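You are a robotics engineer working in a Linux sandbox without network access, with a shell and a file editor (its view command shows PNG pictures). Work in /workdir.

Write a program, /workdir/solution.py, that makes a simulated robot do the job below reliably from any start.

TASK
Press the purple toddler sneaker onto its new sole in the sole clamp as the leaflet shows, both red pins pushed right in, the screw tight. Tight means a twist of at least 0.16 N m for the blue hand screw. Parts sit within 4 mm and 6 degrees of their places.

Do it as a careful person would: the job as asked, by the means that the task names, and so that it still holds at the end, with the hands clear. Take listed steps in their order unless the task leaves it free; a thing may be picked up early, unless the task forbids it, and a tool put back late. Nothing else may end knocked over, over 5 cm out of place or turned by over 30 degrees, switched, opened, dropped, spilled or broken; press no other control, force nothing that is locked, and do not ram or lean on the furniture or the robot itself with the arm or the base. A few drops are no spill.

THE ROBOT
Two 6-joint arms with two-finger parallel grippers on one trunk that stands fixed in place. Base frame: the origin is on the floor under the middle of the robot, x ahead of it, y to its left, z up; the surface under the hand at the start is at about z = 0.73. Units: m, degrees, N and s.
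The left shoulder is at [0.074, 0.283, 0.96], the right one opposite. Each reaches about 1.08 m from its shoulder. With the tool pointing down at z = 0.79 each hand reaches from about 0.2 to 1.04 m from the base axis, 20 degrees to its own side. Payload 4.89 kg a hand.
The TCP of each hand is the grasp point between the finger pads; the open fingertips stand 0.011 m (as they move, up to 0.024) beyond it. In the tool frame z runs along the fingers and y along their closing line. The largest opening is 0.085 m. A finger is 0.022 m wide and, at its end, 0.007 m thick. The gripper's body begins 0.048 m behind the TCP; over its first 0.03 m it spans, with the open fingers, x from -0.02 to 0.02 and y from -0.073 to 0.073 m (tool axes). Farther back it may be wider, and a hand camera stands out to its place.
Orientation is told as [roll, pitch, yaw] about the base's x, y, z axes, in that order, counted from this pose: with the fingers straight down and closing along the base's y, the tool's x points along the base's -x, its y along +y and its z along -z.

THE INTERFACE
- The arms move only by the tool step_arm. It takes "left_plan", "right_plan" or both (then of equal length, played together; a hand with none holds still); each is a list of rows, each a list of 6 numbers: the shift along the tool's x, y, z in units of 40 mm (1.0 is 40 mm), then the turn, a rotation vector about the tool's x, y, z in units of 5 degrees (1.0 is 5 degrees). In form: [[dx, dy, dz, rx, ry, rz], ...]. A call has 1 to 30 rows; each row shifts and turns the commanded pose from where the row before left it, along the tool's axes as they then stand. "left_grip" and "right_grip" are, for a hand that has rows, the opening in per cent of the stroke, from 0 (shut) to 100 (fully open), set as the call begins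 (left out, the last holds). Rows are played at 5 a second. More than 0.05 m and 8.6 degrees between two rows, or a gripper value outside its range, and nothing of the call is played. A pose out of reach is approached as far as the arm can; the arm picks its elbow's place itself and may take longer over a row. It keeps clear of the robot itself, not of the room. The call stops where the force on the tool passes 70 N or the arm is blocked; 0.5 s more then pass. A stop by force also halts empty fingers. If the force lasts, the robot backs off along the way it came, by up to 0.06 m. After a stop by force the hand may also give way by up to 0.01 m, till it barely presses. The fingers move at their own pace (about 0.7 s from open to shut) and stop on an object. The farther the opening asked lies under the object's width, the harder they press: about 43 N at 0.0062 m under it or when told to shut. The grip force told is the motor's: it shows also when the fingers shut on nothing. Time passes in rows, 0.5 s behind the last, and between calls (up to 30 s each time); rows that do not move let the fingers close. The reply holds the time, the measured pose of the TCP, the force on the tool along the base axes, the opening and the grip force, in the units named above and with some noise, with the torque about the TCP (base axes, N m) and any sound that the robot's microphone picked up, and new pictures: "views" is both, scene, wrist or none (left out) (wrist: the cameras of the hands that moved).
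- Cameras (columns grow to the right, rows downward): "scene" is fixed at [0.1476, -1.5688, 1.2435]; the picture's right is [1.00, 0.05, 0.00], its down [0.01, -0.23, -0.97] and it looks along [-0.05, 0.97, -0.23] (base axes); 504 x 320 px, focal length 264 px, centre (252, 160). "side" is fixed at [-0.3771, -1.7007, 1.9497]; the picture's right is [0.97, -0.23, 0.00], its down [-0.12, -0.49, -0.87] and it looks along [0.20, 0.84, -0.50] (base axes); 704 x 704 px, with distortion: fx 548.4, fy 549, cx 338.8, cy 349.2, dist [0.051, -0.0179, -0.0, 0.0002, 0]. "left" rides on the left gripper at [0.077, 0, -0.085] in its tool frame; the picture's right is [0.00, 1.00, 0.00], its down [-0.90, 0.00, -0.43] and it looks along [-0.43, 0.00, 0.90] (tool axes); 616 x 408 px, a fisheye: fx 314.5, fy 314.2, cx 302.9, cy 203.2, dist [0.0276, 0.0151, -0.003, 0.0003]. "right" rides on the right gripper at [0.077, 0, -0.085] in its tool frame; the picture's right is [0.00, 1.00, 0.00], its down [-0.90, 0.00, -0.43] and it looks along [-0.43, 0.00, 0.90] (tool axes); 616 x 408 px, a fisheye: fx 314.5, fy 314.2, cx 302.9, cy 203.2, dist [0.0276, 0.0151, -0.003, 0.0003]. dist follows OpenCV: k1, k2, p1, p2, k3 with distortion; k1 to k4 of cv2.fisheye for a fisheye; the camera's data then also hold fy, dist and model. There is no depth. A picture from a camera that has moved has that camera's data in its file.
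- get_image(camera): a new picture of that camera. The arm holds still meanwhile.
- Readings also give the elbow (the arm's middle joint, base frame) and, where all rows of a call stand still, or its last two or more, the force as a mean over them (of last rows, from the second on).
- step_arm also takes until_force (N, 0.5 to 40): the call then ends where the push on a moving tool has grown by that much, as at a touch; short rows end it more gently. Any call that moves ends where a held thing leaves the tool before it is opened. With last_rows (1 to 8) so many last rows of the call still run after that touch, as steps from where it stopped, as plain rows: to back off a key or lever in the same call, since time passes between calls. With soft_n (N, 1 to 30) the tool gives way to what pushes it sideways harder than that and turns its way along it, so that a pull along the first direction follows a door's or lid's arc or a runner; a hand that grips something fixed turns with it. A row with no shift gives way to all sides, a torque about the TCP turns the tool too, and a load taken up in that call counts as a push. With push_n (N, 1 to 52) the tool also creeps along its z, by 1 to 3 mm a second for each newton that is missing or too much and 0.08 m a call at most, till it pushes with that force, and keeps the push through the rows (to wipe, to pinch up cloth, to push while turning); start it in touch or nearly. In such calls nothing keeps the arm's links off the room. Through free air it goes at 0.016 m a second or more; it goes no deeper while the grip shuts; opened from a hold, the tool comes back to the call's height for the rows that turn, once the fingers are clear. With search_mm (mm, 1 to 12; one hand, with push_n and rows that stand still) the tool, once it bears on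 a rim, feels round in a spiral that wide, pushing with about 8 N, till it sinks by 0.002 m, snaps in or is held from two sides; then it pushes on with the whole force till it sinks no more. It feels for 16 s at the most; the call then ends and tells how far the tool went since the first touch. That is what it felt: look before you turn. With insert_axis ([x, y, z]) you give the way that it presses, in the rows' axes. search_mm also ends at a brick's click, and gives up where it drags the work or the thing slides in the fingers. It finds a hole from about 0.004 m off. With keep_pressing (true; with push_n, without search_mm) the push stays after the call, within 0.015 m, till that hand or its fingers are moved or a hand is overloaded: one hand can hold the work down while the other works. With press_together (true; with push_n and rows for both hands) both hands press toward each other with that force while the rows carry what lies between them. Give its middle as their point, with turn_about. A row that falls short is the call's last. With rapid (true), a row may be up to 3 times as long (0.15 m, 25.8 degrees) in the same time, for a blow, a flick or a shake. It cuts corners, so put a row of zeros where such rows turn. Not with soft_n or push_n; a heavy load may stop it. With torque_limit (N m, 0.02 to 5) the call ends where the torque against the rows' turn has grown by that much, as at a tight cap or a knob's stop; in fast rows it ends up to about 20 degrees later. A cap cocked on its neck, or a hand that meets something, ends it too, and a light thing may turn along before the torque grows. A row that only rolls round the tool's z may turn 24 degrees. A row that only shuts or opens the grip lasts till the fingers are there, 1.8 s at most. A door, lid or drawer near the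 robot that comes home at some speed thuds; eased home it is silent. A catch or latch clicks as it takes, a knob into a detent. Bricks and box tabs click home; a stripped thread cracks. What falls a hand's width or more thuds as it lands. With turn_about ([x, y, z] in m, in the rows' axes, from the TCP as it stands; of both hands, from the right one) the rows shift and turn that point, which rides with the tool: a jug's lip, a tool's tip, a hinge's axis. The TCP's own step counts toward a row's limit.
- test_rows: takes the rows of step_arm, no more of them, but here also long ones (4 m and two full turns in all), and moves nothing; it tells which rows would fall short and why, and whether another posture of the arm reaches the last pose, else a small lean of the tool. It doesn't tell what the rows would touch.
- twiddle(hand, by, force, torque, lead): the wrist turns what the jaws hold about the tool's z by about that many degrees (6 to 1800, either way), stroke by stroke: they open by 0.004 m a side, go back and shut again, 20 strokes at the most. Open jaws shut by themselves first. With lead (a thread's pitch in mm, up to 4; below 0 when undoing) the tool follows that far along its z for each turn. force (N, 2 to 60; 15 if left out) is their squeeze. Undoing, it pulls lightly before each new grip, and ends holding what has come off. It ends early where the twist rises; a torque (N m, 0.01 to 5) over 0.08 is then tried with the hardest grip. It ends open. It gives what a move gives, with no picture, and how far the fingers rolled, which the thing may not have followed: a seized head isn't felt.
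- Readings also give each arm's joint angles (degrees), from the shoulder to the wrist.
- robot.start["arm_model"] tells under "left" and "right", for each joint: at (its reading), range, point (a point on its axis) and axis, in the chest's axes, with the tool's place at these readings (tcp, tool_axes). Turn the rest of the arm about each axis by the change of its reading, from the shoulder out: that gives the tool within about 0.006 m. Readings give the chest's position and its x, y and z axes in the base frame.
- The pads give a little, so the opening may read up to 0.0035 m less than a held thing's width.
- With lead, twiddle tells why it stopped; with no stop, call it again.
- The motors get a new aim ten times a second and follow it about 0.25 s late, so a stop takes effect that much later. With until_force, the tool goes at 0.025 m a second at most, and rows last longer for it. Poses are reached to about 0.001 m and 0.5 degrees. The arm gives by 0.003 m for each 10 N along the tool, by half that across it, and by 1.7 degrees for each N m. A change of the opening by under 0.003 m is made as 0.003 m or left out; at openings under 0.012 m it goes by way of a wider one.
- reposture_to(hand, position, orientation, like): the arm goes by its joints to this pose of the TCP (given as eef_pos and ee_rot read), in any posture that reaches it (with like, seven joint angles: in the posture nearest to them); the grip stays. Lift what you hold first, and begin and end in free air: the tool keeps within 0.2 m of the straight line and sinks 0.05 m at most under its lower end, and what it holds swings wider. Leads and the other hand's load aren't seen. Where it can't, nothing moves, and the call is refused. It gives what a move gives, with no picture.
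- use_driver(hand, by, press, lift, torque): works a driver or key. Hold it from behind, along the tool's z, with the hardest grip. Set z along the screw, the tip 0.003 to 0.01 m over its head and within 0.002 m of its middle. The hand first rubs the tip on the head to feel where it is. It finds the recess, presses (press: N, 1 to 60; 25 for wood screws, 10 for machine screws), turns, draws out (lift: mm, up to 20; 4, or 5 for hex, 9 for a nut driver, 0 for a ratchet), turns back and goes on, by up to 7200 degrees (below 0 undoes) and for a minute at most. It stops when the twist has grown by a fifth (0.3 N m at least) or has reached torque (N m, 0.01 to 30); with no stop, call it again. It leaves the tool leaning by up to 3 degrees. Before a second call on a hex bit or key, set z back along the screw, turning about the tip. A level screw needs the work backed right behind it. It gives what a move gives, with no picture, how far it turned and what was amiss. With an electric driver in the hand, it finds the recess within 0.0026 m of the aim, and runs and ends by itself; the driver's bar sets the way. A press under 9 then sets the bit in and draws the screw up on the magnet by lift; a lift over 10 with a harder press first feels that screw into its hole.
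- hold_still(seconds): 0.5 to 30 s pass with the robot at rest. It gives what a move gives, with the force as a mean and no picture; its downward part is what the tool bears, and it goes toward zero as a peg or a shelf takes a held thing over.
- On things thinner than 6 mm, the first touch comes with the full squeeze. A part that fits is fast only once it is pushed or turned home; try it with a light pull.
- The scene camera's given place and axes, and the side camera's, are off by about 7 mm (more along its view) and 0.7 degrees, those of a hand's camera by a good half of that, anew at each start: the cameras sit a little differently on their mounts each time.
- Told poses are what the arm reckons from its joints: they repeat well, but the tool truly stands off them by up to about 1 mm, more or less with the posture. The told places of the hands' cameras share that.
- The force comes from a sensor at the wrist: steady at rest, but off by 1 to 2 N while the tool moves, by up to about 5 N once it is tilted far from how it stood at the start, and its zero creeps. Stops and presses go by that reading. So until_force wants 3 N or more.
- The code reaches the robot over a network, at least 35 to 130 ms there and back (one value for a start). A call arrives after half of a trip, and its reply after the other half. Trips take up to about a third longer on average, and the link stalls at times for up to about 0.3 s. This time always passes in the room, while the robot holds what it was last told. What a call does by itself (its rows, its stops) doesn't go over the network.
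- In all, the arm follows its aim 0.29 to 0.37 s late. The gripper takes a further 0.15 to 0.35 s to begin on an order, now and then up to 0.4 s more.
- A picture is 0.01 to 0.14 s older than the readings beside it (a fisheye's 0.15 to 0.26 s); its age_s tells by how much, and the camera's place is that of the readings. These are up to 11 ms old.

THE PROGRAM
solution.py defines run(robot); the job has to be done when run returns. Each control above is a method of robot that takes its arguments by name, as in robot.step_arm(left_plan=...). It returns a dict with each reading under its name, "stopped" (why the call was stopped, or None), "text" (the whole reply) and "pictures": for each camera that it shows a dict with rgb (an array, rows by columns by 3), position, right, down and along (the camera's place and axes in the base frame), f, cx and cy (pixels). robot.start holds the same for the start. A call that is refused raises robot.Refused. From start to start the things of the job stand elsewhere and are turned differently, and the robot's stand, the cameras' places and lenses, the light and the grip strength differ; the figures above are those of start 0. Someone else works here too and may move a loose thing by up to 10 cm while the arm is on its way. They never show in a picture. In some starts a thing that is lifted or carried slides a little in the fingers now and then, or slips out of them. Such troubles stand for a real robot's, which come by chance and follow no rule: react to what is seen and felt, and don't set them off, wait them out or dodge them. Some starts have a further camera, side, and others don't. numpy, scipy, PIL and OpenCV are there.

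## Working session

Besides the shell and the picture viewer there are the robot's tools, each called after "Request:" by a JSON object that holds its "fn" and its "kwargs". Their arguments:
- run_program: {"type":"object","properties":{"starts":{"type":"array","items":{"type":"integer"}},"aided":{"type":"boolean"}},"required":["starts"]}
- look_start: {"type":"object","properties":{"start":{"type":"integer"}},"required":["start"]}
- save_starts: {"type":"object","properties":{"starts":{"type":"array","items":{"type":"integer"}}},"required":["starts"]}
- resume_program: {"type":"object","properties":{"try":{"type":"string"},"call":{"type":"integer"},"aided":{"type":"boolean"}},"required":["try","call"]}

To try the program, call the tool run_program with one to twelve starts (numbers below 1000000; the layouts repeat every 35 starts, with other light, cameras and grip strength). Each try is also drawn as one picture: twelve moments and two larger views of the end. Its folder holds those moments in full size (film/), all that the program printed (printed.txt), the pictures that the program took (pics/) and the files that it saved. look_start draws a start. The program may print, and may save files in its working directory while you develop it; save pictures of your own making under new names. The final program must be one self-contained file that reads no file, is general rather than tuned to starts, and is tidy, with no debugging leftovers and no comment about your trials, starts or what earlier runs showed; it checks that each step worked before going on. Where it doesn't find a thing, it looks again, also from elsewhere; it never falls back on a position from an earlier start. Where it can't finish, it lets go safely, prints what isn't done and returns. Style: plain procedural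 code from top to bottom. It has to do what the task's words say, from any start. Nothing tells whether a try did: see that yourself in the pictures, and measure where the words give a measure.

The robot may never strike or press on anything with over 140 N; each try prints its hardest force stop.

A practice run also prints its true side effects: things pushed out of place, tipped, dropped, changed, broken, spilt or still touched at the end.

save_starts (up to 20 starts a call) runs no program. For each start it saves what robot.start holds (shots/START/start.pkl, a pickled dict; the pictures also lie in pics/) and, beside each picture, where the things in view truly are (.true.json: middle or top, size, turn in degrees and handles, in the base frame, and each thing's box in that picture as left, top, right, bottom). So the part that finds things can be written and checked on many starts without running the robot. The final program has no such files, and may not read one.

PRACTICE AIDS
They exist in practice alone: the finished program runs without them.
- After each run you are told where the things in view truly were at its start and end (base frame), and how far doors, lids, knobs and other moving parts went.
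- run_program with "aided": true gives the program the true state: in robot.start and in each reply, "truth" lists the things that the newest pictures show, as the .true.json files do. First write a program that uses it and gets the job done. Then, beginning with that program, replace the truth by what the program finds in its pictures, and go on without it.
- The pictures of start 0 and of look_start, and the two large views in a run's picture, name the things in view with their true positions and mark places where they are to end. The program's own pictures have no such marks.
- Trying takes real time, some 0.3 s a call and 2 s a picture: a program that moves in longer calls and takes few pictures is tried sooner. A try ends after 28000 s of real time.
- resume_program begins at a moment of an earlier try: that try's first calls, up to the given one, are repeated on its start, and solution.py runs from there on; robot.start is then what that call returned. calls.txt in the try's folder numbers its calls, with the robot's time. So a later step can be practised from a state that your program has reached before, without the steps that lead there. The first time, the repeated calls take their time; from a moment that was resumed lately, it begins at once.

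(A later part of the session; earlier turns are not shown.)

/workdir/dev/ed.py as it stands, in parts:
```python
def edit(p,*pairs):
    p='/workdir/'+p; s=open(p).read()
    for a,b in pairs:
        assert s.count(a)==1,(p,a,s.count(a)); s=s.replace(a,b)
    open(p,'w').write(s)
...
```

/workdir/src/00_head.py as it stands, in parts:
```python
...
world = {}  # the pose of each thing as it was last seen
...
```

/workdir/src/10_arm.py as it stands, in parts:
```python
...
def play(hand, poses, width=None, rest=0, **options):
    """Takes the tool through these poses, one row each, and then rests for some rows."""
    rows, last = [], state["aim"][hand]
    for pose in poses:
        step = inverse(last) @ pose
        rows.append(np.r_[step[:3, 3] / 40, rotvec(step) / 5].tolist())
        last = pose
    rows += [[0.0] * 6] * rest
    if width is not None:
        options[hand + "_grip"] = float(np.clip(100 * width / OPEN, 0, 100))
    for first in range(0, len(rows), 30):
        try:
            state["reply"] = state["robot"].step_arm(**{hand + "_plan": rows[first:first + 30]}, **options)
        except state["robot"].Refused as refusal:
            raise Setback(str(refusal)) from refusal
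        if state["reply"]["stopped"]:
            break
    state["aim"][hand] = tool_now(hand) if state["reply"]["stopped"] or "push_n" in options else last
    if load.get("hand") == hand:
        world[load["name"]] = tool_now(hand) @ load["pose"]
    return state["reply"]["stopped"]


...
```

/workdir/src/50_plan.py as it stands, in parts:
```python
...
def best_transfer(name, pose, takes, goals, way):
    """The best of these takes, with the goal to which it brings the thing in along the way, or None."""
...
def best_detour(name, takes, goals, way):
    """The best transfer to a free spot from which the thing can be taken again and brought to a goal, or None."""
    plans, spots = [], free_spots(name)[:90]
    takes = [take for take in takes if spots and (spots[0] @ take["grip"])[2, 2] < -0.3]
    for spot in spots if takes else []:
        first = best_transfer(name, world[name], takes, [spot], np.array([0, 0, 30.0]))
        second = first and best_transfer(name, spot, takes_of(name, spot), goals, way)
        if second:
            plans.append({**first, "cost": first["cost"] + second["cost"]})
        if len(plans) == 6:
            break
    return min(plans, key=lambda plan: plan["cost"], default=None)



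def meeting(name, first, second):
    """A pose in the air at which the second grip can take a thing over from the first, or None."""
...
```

```bash
cd /workdir && cat src/70_job.py; cat dev/tools.py dev/m.py dev/drop.py dev/ed.py dev/tplan.py dev/lf.py k.sh n.sh
```

```text
# ---------------------------------------------------------------- the job

# Where each part goes, in the clamp's frame (x to the toe, y away from the robot), and from where it comes in.
PIN_PLACES = [shift(x, -18.2, 135) @ turn(z=90) @ turn(x=flip) for x in (-120.5, 120.5) for flip in (0, 180)]
PLACES = {"pad": ([shift(z=16)], (0, 0, 42)),
          "sole": ([shift(z=26)], (0, 0, 32)),
          "sneaker": ([shift(z=37.3)], (0, 0, 22)),
          "block": ([shift(-41, 0, 79) @ turn(z=yaw) @ turn(x=flip) @ shift(z=-35)
                     for yaw in (0, 180) for flip in (0, 180)], (0, 0, 62)),
          "beam": ([shift(z=124.5)], (0, 0, 38)),
          "first pin": (PIN_PLACES, (0, -58, 0)),
          "second pin": (PIN_PLACES, (0, -58, 0)),
          "screw": ([shift(-41, 0, 196) @ turn(z=yaw) for yaw in range(0, 360, 30)], (0, 0, 35))}
SCREW_HOME = 180.5  # the height of the handle once the screw is down
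PITCH = 4.0
TWIST = 0.26  # N m


def goals_of(name):
    goals = [world["clamp"] @ place for place in PLACES[name][0]]
    return [goal for goal in goals if not is_twin(name, goal)]


def nearest_goal(name):
    return min(goals_of(name), key=lambda goal: sum(apart(middle(name, goal), middle(name, world[name]))))


def in_place(name):
    """Whether a part sits in the clamp; a pin may still stand out of its hole, and the screw may be loose."""
    if name not in world:
        return False
    off = inverse(middle(name, nearest_goal(name))) @ middle(name, world[name])
    if kind_of(name) == "pin":
        return abs(off[0, 3]) < 30 and length(off[1:3, 3]) < 3 and length(rotvec(off)) < 5
    if name == "screw":
        return length(off[:2, 3]) < 3 and -20 < off[2, 3] < 4 and off[2, 2] > 0.99
    return length(off[:2, 3]) < 3 and abs(off[2, 3]) < 3.5 and length(rotvec(off)) < 4.5


def recover():
    """Gets both hands empty and clear of the things after a setback. The load may hang anyhow by then."""
    if load:
        hand, name = load["hand"], load["name"]
        play(hand, [], rest=4)
        if holding(hand) and not in_place(name) and apart(world[name], load["origin"])[0] > 10:
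            try:
                park(other_hand(hand))
                slide(hand, raised(hand, tool_now(hand), 100), 8, until_force=15)
                lay_down(free_spots(name) + [load["origin"]], 130)
            except Setback:
                if load and holding(hand):
                    lower(nudged(tool_now(hand), (0, 0, state["bench"] + 30 - tool_now(hand)[2, 3])))
    if load:
        let_go()
    for hand in HANDS:
        if room(hand, joints_now(hand), opening(hand), obstacles()) < 3:
            slide(hand, nudged(state["aim"][hand] @ shift(z=-25), (0, 0, 20)), 4, until_force=15)


def in_the_way(name):
    """Whether a part lies over the clamp's cradle."""
    return (abs(apply(inverse(world["clamp"]), some_points(name, world[name]))[:, :2]) < (100, 45)).all(1).any()


def put_in(name, doubt=False):
    """Puts a part in its place, on the one before it.

    If no grip takes it there at once, it is first laid on a free spot, turned over or pushed clear.
    """
    way, before = world["clamp"][:3, :3] @ PLACES[name][1], list(itertools.takewhile(name.__ne__, PLACES))[-1:]
    state["tried"] = []
    for _ in range(12):
        try:
            if doubt or name not in world:
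                recover()
                find(name)
            if in_place(name):
                return
            doubt, ready = True, all(map(in_place, before))
            if not ready and not in_the_way(name):
                put_in(before[0], doubt)
                continue
            takes = takes_of(name, world[name])
            direct = ready and best_transfer(name, world[name], takes, goals_of(name), way)
            plan = direct or best_detour(name, takes, goals_of(name), way) or best_handover(name, takes)
            if not plan:
                shove(name)
                continue
            note("plan", name, bool(direct), "meeting" in plan, plan["cost"], plan["gap"], (world[name] @ plan["take"])[:3, 2], (plan["goal"] @ plan["grip"])[:3, 2])
            state["tried"].append(world[name] @ plan["take"])
            pick(name, plan)
            if "meeting" in plan:
                hand_over(plan["meeting"], plan["second"])
            if direct:
                insert(plan["goal"], way)
                doubt = not in_place(name)
            else:
                lay_down([plan["goal"]] + free_spots(name))
        except Setback as setback:
            print("Setback:", setback)
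    raise Failure("the %s could not be put in its place" % name)


def push_home(name):
    """Pushes a pin that still stands out with the shut fingers."""
    goal, inward = nearest_goal(name), world["clamp"][:3, 1]
    hand = HANDS[int(goal[1, 3] < world["clamp"][1, 3])]
    for _ in range(4):
        gap = (goal[:3, 3] - world[name][:3, 3]) @ inward
        if gap < 1.2:
            return
        end = pointing_down(*goal[:3, 3] - 18 * inward, 0, 30) @ shift(11, 0, -finger_reach(0))
        start = nudged(end, -(gap + 15) * inward)
        park(other_hand(hand))
        travel(hand, start, 0)
        watch(other_hand(hand), some_points(name, goal))
        slide(hand, end, 2, until_force=38)
        slide(hand, nudged(end, 15 * inward), 0.8, until_force=20)
        note("  pushed", gap, tool_now(hand)[:3, 3] - end[:3, 3], force(hand))
        world[name] = nudged(goal, (tool_now(hand)[:3, 3] - end[:3, 3]) @ inward * inward)
        slide(hand, start, 5)
        inspect(name, goal)
    raise Setback("the %s does not go right in" % name)


def twist(hand):
    return state["reply"][hand + "_ft_torque"][2]


def over_handle(hand, height, lean=0.5):
    """The tool pose across the ends of the screw's handle that leaves the wrist the longest turn."""
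    yaw = np.degrees(np.arctan2(world["screw"][1, 0], world["screw"][0, 0]))
    poses = [pointing_down(*world["screw"][:3, 3] + (0, 0, height), yaw + flip, lean) for flip in (0, 180)]
    options = [(SIDE[hand] * joints[5], pose) for pose in poses for joints in [joints_for(hand, pose, bend=6)] if joints is not None]
    if not options:
        raise Setback("the screw is out of reach")
    return best_of(options)[1]


def stroke(hand):
    """Grips the handle and turns it on; gives whether the screw has become tight."""
    play(hand, [], rest=2)
    zero, start = twist(hand), state["aim"][hand]
    play(hand, [], 40, rest=6)
    if opening(hand) < 50:
        raise Setback("the fingers missed the screw's handle")
    if play(hand, [start @ shift(z=PITCH * angle / 360) @ turn(z=angle) for angle in range(5, 146, 5)], torque_limit=0.14):
        for _ in range(7):
            if twist(hand) - zero < TWIST:
                play(hand, [state["aim"][hand] @ turn(z=3)], rest=1)
                note("    step", twist(hand) - zero)
    tight, angle = twist(hand) - zero >= TWIST, rotvec(inverse(start) @ tool_now(hand))[2]
    note("  stroke", angle, twist(hand) - zero, force(hand))
    play(hand, [], 72, rest=5)
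    left = world["screw"][2, 3] - world["clamp"][2, 3] - SCREW_HOME
    world["screw"] = nudged(world["screw"], (0, 0, -min(left, PITCH * angle / 360)), (0, 0, -angle))
    return tight


def tighten():
    """Turns the screw down, stroke by stroke, till it is tight, and sees that it has gone all the way."""
    hand = HANDS[int(world["screw"][1, 3] < 0)]
    park(other_hand(hand))
    grip = over_handle(hand, -4)
    travel(hand, nudged(grip, (0, 0, 50), (0, -10, 0)), 72)
    move(hand, grip, 5)
    watch(other_hand(hand), some_points("screw", world["screw"]))
    for _ in range(24):
        tight = stroke(hand)
        if tight:
            break
        fly(hand, swing(hand, joints_now(hand), joints_for(hand, over_handle(hand, -4), bend=6), 20))
    move(hand, nudged(state["aim"][hand], (0, 0, 55), (0, -10, 0)), 6)
    inspect("screw", world["screw"])
    if not tight or world["screw"][2, 3] - world["clamp"][2, 3] > SCREW_HOME + 3:
        raise Setback("the screw is not tight")


def run(robot):
    state.update({"robot": robot, "reply": robot.start, "bench": 730.0, "mount": {hand: np.eye(4) for hand in HANDS},
                  "arm": {hand: measure_arm(robot.start, hand) for hand in HANDS}, "chance": np.random.default_rng(0)})
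    state["aim"] = {hand: tool_now(hand) for hand in HANDS}
    try:
        learn_the_bench()
        for name in PLACES:
            snap(name)
            put_in(name)
            if kind_of(name) == "pin":
                push_home(name)
        snap("tighten")
        tighten()
        print("Done: the sneaker is pressed onto its sole, both pins are in and the screw is tight.")
    except (Setback, Failure) as setback:
        print("Not done:", setback)
    try:
        recover()
        for hand in HANDS:
            park(hand)
    except Setback as setback:
        print("The hands are not clear:", setback)
import pickle, time
T0=time.time()
np.set_printoptions(precision=2, suppress=True, linewidth=200)
LOG=[]; NOTES=[]; CALLS=[0]
def diff(a,b):
    d=inverse(a)@b; return np.r_[d[:3,3],rotvec(d)]
def note(*a):
    f=lambda x: '%.2f'%x if isinstance(x,(float,np.floating)) else str(np.array(x)) if isinstance(x,tuple) else str(x)
    NOTES.append('[c%d v%d] '%(CALLS[0],len(LOG)-1)+' '.join(f(x) for x in a)+(' wall %d cpu %d'%(time.time()-T0,time.process_time()) if a[0] in('SNAP','PRINT') else ''))
_look=look
def look(hand):
    v=_look(hand)
    LOG.append(({k:(x if k!='rgb' else cv2.imencode('.png',x)[1]) for k,x in v.items() if k!='smooth'},dict(world),dict(load),state['reply'].get('truth')))
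    return v
class Counted:
    def __init__(s,r): s.r=r; s.start=r.start; s.Refused=r.Refused
    def __getattr__(s,k):
        def f(**a):
            out=getattr(s.r,k)(**a); CALLS[0]+=1
            t=[l for l in out['text'].split('\n') if any(w in l.lower() for w in('sound','short','reach','heard'))]
            if t: note('TEXT',' / '.join(t)[:300])
            return out
        return f
SNAP={}
def snap(label):
    SNAP[CALLS[0]]=pickle.dumps(({k:v for k,v in state.items() if k not in('robot','reply')},world)); note('SNAP',label)
def restore(robot,folder,call):
    s,w=pickle.loads(pickle.load(open(folder+'/snap.pkl','rb'))[call]); state.update(s,robot=robot,reply=robot.start); world.update(w); CALLS[0]=call; state['aim']={h:tool_now(h) for h in HANDS}
def finish():
    pickle.dump((LOG,{k:state.get(k) for k in('mount','bench','hue')}),open('log.pkl','wb')); pickle.dump(SNAP,open('snap.pkl','wb'))
    open('notes.txt','w').write('\n'.join(NOTES)+'\n')
KIND={'shaped foam pad':'pad','small white sole':'sole','purple toddler sneaker':'sneaker','wooden pressing block':'block','cross beam':'beam','red lock pin':'pin','blue hand screw':'screw'}
def tru(name):
    return [(np.array(t['centre'])*1000,t.get('yaw'),t.get('tilt')) for t in state['reply'].get('truth') or [] if KIND.get(t['name'])==kind_of(name)]
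_run=run; _print=print; SETBACKS=[]
def print(*a):
    note('PRINT',*a)
    SETBACKS.append((CALLS[0],{k:v for k,v in state['reply'].items() if k not in('pictures','truth')},dict(world),dict(load),dict(state['aim'])))
    if not a[0].startswith('Setback'): _print(*a)
def run(robot):
    try: _run(Counted(robot))
    except Exception as e:
        import traceback; note(traceback.format_exc()); _print('CRASH',e)
    finish(); pickle.dump(SETBACKS,open('setbacks.pkl','wb'))
# lets each part fall once, somewhere on its way
_fly=fly; _insert=insert; ARMED=[]; DROPPED=set()
def insert(goal,way):
    if load['name'] not in DROPPED: DROPPED.add(load['name']); ARMED.append(1)
    return _insert(goal,way)
def fly(hand,poses):
    if ARMED and load.get('hand')==hand:
        ARMED.clear(); r=np.random.default_rng(int(abs(poses[0][0,3])*1000)); k=min(int(r.random()**0.7*len(poses)),len(poses)-2)+1
        _fly(hand,poses[:k]); note('DROP',load['name'],k,len(poses),world[load['name']][:3,3])
        play(hand,poses[k:k+2],load['width']+6,rest=2); play(hand,[],rest=3)
        raise Setback('emulated drop')
    _fly(hand,poses)
_put_in=put_in
def edit(p,*pairs):
    p='/workdir/'+p; s=open(p).read()
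    for a,b in pairs:
        assert s.count(a)==1,(p,a,s.count(a)); s=s.replace(a,b)
    open(p,'w').write(s)
def func(p,name,new):
    import re
    p='/workdir/'+p; s=open(p).read(); m=re.search(r'^def %s\(.*?(?=^\S|\Z)'%name,s,re.S|re.M); assert m,name
    open(p,'w').write(s[:m.start()]+(new.strip('\n')+'\n\n\n' if new else '')+s[m.end():])
exec(open('/workdir/dev/env.py').read())
for f in sorted(glob.glob('/workdir/finds/*.pkl')):
    if sys.argv[2:] and not any(a in f for a in sys.argv[2:]): continue
    name,vs,t,last,st=pickle.load(open(f,'rb'))
    if max(x['tilt'] for x in t)<int(sys.argv[1]): continue
    reset(); state.update(st); world.update(vs[0]['world'])
    if not os.path.exists(f+'.npy'):
        for v in vs: v['rgb']=cv2.imdecode(v['rgb'],1); v['smooth']=cv2.GaussianBlur(v['rgb'].astype(np.float32),(0,0),0.7)
        s,P=search_thoroughly(name,vs,around(last,180)); np.save(f+'.npy',P); print('score',s)
    world[name]=np.load(f+'.npy'); t0=time.time(); way=world["clamp"][:3, :3] @ PLACES[name][1]
    takes=takes_of(name,world[name]); kind='direct'; plan=best_transfer(name,world[name],takes,goals_of(name),way)
    if not plan: kind='detour'; plan=best_detour(name,takes,goals_of(name),way)
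    t1=time.time()
    if not plan: kind='handover'; plan=best_handover(name,takes)
    info=''
    if not plan:
        kind='drag'
        try: h,p,w=best_shove(name); info=(h,world[name][:3,3],p[:3,3],p[:3,2],w[:3,3]-p[:3,3])
        except Setback as e: kind='NONE'
    elif kind=='handover': info=[(p['hand'],round(p['cost'],1),p['grip'][:3,3].round(),(plan['meeting']@p['grip'])[:3,2:].T.round(1).tolist()) for p in (plan,plan['second'])]
    print(os.path.basename(f)[:-4],name,t[-1]['tilt'],len(takes),kind,'%.0f+%.0fs'%(t1-t0,time.time()-t1),str(info).replace('array','').replace('np.float64',''),flush=True)
exec(open('/workdir/dev/env.py').read())
def lf(key):
    f=glob.glob('/workdir/finds/*'+key+'*.pkl')[0]
    name,vs,t,last,st=pickle.load(open(f,'rb')); reset(); state.update(st); world.update(vs[0]['world'])
    for v in vs: v['rgb']=cv2.imdecode(v['rgb'],1); v['smooth']=cv2.GaussianBlur(v['rgb'].astype(np.float32),(0,0),0.7)
    if not os.path.exists(f+'.npy'): np.save(f+'.npy',search_thoroughly(name,vs,around(last,180))[1])
    world[name]=np.load(f+'.npy'); return name,vs
# k.sh RUN_startS : the key events
sed 's/array//g' /workdir/runs/$1/notes.txt | grep -E "PRINT|find|shove|FLIP|DROP|plan|TEXT|Trace|Error|neighb|pushed|moved" | sed 's/  */ /g; s/\[ /[/g; s/\.[0-9]\{1,2\}\([] ]\)/&/g' | awk '/ plan /{sub(/\[[^c].*/,"")} / find /{sub(/\[[^c][^]]*\] /,"")} {print}' | sed 's/[()]//g; s/\.,/,/g; s/PRINT Setback/!/; s/; the commanded.*//' | cut -c1-${W:-130}
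# n.sh RUN_startS from-label [to-label] : notes between two SNAPs
sed 's/array//g' /workdir/runs/$1/notes.txt | awk -v a="SNAP $2" -v b="SNAP ${3:-zzz}" 'index($0,a){p=1} index($0,b){p=0} p' | cut -c1-${W:-170} | sed 's/  */ /g'
```

```bash
cd /workdir && python - <<'E'
exec(open('dev/ed.py').read())
edit('src/50_plan.py',('''    takes = [take for take in takes if spots and (spots[0] @ take["grip"])[2, 2] < -0.3]
    for spot in spots if takes else []:
        first = best_transfer(name, world[name], takes, [spot], np.array([0, 0, 30.0]))
''','''    for spot in spots:
        upright = [take for take in takes if spot[2, :3] @ take["grip"][:3, 2] < -0.3]
        first = upright and best_transfer(name, world[name], upright, [spot], np.array([0, 0, 30.0]))
'''),('''default=None)



def meeting''','''default=None)


def meeting'''))
edit('src/10_arm.py',(''' or "push_n" in options else''',''' else'''))
E
sh build.sh m; cat dev/env.py; timeout 500 python dev/tplan.py 0 025_start27_120 025_start28_094 025_start30_046 025_start25_117; ls v | head -50; ls runs | tail -12
```

```text
import glob, pickle, sys, time; sys.path.insert(0,"/workdir/dev")
for _f in sorted(glob.glob('/workdir/src/*.py')): exec(compile(open(_f).read(), _f, 'exec'))
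from util import sheet
np.set_printoptions(precision=2, suppress=True, linewidth=170)
_s=pickle.load(open('/workdir/shots/0/start.pkl','rb'))
def reset():
    state.clear(); world.clear()
    state.update(reply=_s, arm={h: measure_arm(_s, h) for h in HANDS}, fingers={h: np.eye(4) for h in HANDS}, mount={h: np.eye(4) for h in HANDS}, bench=730.0, held={}, done=[], heading={}); state['tried']=[]; state['chance']=np.random.default_rng(0)
def load_survey(d):
    reset()
    log,tr=pickle.load(open(d+'/log.pkl','rb')); V=[]
    for h,T,w,p in log:
        v=make_view(h,p); v['tools']={h:(T,w)}; V.append(v)
    return V,list({(t['name'],tuple(t['centre'])):t for t in tr}.values())
SUR=sorted(glob.glob('/workdir/runs/006_*'),key=lambda d:int(d.split('start')[1]))
def load_q3():
    reset(); V=[]
    for i,p in enumerate(pickle.load(open('/workdir/dev/Q3.pkl','rb'))):
        h='right' if i<38 else 'left'
        v=make_view(h,p); C=shift(77,0,-85); C[:3,:3]=np.array([[0,1,0],[-.9026,0,-.4305],[-.4305,0,.9026]]).T
        v['tools']={h:(v['told']@inverse(C),85)}; V.append(v)
    return V
LYING=shift(z=8.8)@turn(y=-97)
def true_pose(kind,c,yaw,z=730):
    T=shift(1000*c[0],1000*c[1],z)@turn(z=yaw)
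    if kind=='pin': return T@turn(z=90)@shift(-14.5,0,9)
    if kind=='screw': return T@turn(z=90)@shift(-29.3)@LYING
    return T
W3={'clamp':true_pose('',(.86,-.02),-90),'stand':true_pose('',(.89,-.325),-90),'pad':true_pose('',(0.744,0.345),-176),'sole':true_pose('',(0.885,0.213),170),
 'sneaker':true_pose('',(0.767,-0.262),86),'block':true_pose('',(0.656,-0.277),-164),'beam':true_pose('',(0.701,-0.034),-137),
 'first pin':true_pose('pin',(0.662,0.188),-140),'second pin':true_pose('pin',(0.662,-0.205),45),'screw':true_pose('screw',(0.854,-0.412),-169)}
def crop(view,pts,size=460,gamma=0.6,dots=None,pad=12):
    """zoomed crop around 3D points with dots [(points,colour)]"""
    px=project(view,pts); lo=np.maximum(px.min(0)-pad,0); hi=np.minimum(px.max(0)+pad,[615,407])
    if (hi-lo).min()<20: return None
    s=size/(hi-lo).max(); M=np.array([[s,0,-lo[0]*s],[0,s,-lo[1]*s]])
    im=cv2.warpAffine(view['rgb'][:,:,::-1],M,tuple(((hi-lo)*s).astype(int).tolist()),flags=cv2.INTER_CUBIC)
    im=(255*(im/255.)**gamma).astype(np.uint8)
    for P,c in dots or []:
        for p in ((project(view,P) if P.shape[1]==3 else P)-lo)*s: cv2.circle(im,(int(p[0]*16),int(p[1]*16)),12,c,-1,cv2.LINE_AA,4)
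    return im
def best_views(V,name,n,part=None,pose=None):
    P=apply(world[name] if pose is None else pose,shape_of(name)['cloud'] if part is None else part); sc=[]
    for i,v in enumerate(V):
        s=in_sight(v,P[::5],{}); sc.append(s.mean()**2/length(camera(v)[:3,3]-P.mean(0)))
    return [i for i in np.argsort(sc)[::-1][:n] if sc[i]>0]
def show(V,name,n=8,size=620,part=None,pose=None):
    pose=world[name] if pose is None else pose
    P=apply(pose,shape_of(name)['cloud'] if part is None else part); ims=[]
    for i in best_views(V,name,n,part,pose):
        e,_=visible_edges(V[i],name,pose,1200)
        im=crop(V[i],P,size,dots=[(e,(0,255,0))],gamma=0.6)
        if im is not None: cv2.putText(im,str(i),(3,14),0,0.5,(0,0,255)); ims.append(im)
    return ims
def diff(a,b):
    d=inverse(a)@b; return np.r_[d[:3,3],rotvec(d)]
KIND={'shaped foam pad':'pad','small white sole':'sole','purple toddler sneaker':'sneaker','wooden pressing block':'block','cross beam':'beam','red lock pin':'pin','blue hand screw':'screw','press leaflet':'leaflet','small polishing brush':'brush'}
def true_world(tr,start,z=730):
    sh={13:-50,1:50,5:50,24:50,21:100}.get(start%35,0)/1000
    W={'clamp':true_pose('',(.86,-.02+sh),-90,z),'stand':true_pose('',(.89,-.325+sh),-90,z)}
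    for t in tr:
        k=KIND.get(t['name'])
        if k:
            P=true_pose(k,t['centre'],t['yaw'],z)
            if k=='screw' and t['tilt']<20: P=true_pose('',t['centre'],t['yaw']+90,z)@shift(z=66)
            W[k if k!='pin' else ('second pin' if 'first pin' in W else 'first pin')]=P
    return W
import os
def cal_survey(d):
    V,tr=load_survey(d); f=d+'/cal.pkl'
    if not os.path.exists(f):
        calibrate(V); pickle.dump((state['mount'],state['bench']),open(f,'wb'))
    state['mount'],state['bench']=pickle.load(open(f,'rb'))
    return V,true_world(tr,int(d.split('start')[1]),state['bench'])
def load_run(d):
    reset(); L,st=pickle.load(open(sorted(glob.glob('/workdir/runs/'+d+'*'))[0]+'/log.pkl','rb')); state.update(st); V=[]
    for v,w,h,t in L:
        v['rgb']=cv2.imdecode(v['rgb'],1); v['smooth']=cv2.GaussianBlur(v['rgb'].astype(np.float32),(0,0),0.7); v.update(world=w,held=h,truth=t); v['tools']=v.get('tools') or {v['hand']:(v['tool'],v['width'])}; V.append(v)
    return V
def overlay(v,W=None,names=None,gamma=0.7,label=''):
    world.clear(); world.update(W or v['world']); im=(255*(v['rgb'][:,:,::-1]/255.)**gamma).astype(np.uint8).copy()
    for n in (names if names is not None else world):
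        if n in world:
            for p in project(v,visible_edges(v,n,world[n],400)[0]): cv2.circle(im,(int(p[0]*16),int(p[1]*16)),8,(0,255,0),-1,cv2.LINE_AA,4)
    cv2.putText(im,label,(3,14),0,0.5,(0,0,255)); return im
def note(*a): pass
def pose_state(v):
    """puts the offline state at the moment of a logged view"""
    r={}
    for h,(T,w) in v['tools'].items():
        r[h+'_eef_pos']=T[:3,3]/1000; r[h+'_ee_rot']=Rotation.from_matrix((T@turn(y=-180))[:3,:3]).as_euler('xyz',degrees=True)
        r[h+'_gripper_width']=w/1000; r[h+'_joint angles']=np.insert(joints_for(h,T,0),2,0)
    state['reply']=r; state['aim']={h:v['tools'][h][0] for h in HANDS}
    world.clear(); world.update(v['world']); load.clear(); load.update(v['held'])
def plan_view(W,label='',s=0.55,extra=None):
    im=np.full((int(620*s),int(1050*s),3),255,np.uint8); col={'pad':(120,160,200),'sole':(0,200,230),'sneaker':(200,0,160),'block':(30,100,160),'beam':(90,90,90),'pin':(0,0,255),'screw':(255,60,0)}
    for n,P in W.items():
        for p in apply(P,shape_of(n)['cloud']): cv2.circle(im,(int((560-p[1])*s),int((1200-p[0])*s)),1,col.get(kind_of(n),(190,190,190) if p[2]<790 else (120,150,120)),-1)
    for p in (extra if extra is not None else []): cv2.circle(im,(int((560-p[1])*s),int((1200-p[0])*s)),1,(0,160,0),-1)
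    cv2.putText(im,label,(3,14),0,0.5,(0,0,255)); im[0]=0; im[:,0]=0; return im
025_start25_117 beam 90 949 direct 2+0s 
025_start27_120 first pin 0 206 detour 10+0s 
025_start28_094 block 90 0 drag 0+4s ('right', ([1123.69, -246.04,  743.3 ]), ([1101.47, -279.65,  774.62]), ([ 0.71,  0.  , -0.71]), ([-25.46,  25.46,   0.  ]))
025_start30_046 sole 0 0 drag 3+0s ('right', ([ 753.42, -125.74,  731.09]), ([780.46, -24.12, 758.07]), ([-0., -0., -1.]), ([ -55.9 , -208.64,    0.  ]))
a.png
b.png
c.png
o00.png
o01.png
o02.png
o03.png
o04.png
o05.png
o06.png
o07.png
o08.png
o09.png
o10.png
o11.png
o12.png
o13.png
o14.png
o15.png
o16.png
o17.png
o18.png
o19.png
o20.png
o21.png
o22.png
o23.png
o24.png
o25.png
o26.png
o27.png
o28.png
o29.png
o30.png
o31.png
o32.png
o33.png
o34.png
o35.png
r0.png
r1.png
r2.png
r3.png
r33.png
r34.png
r35.png
r36.png
r4.png
r5.png
r6.png
022_start24
022_start5
022_start6
023_start17
024_start20
024_start21
025_start22
025_start25
025_start26
025_start27
025_start28
025_start30
```

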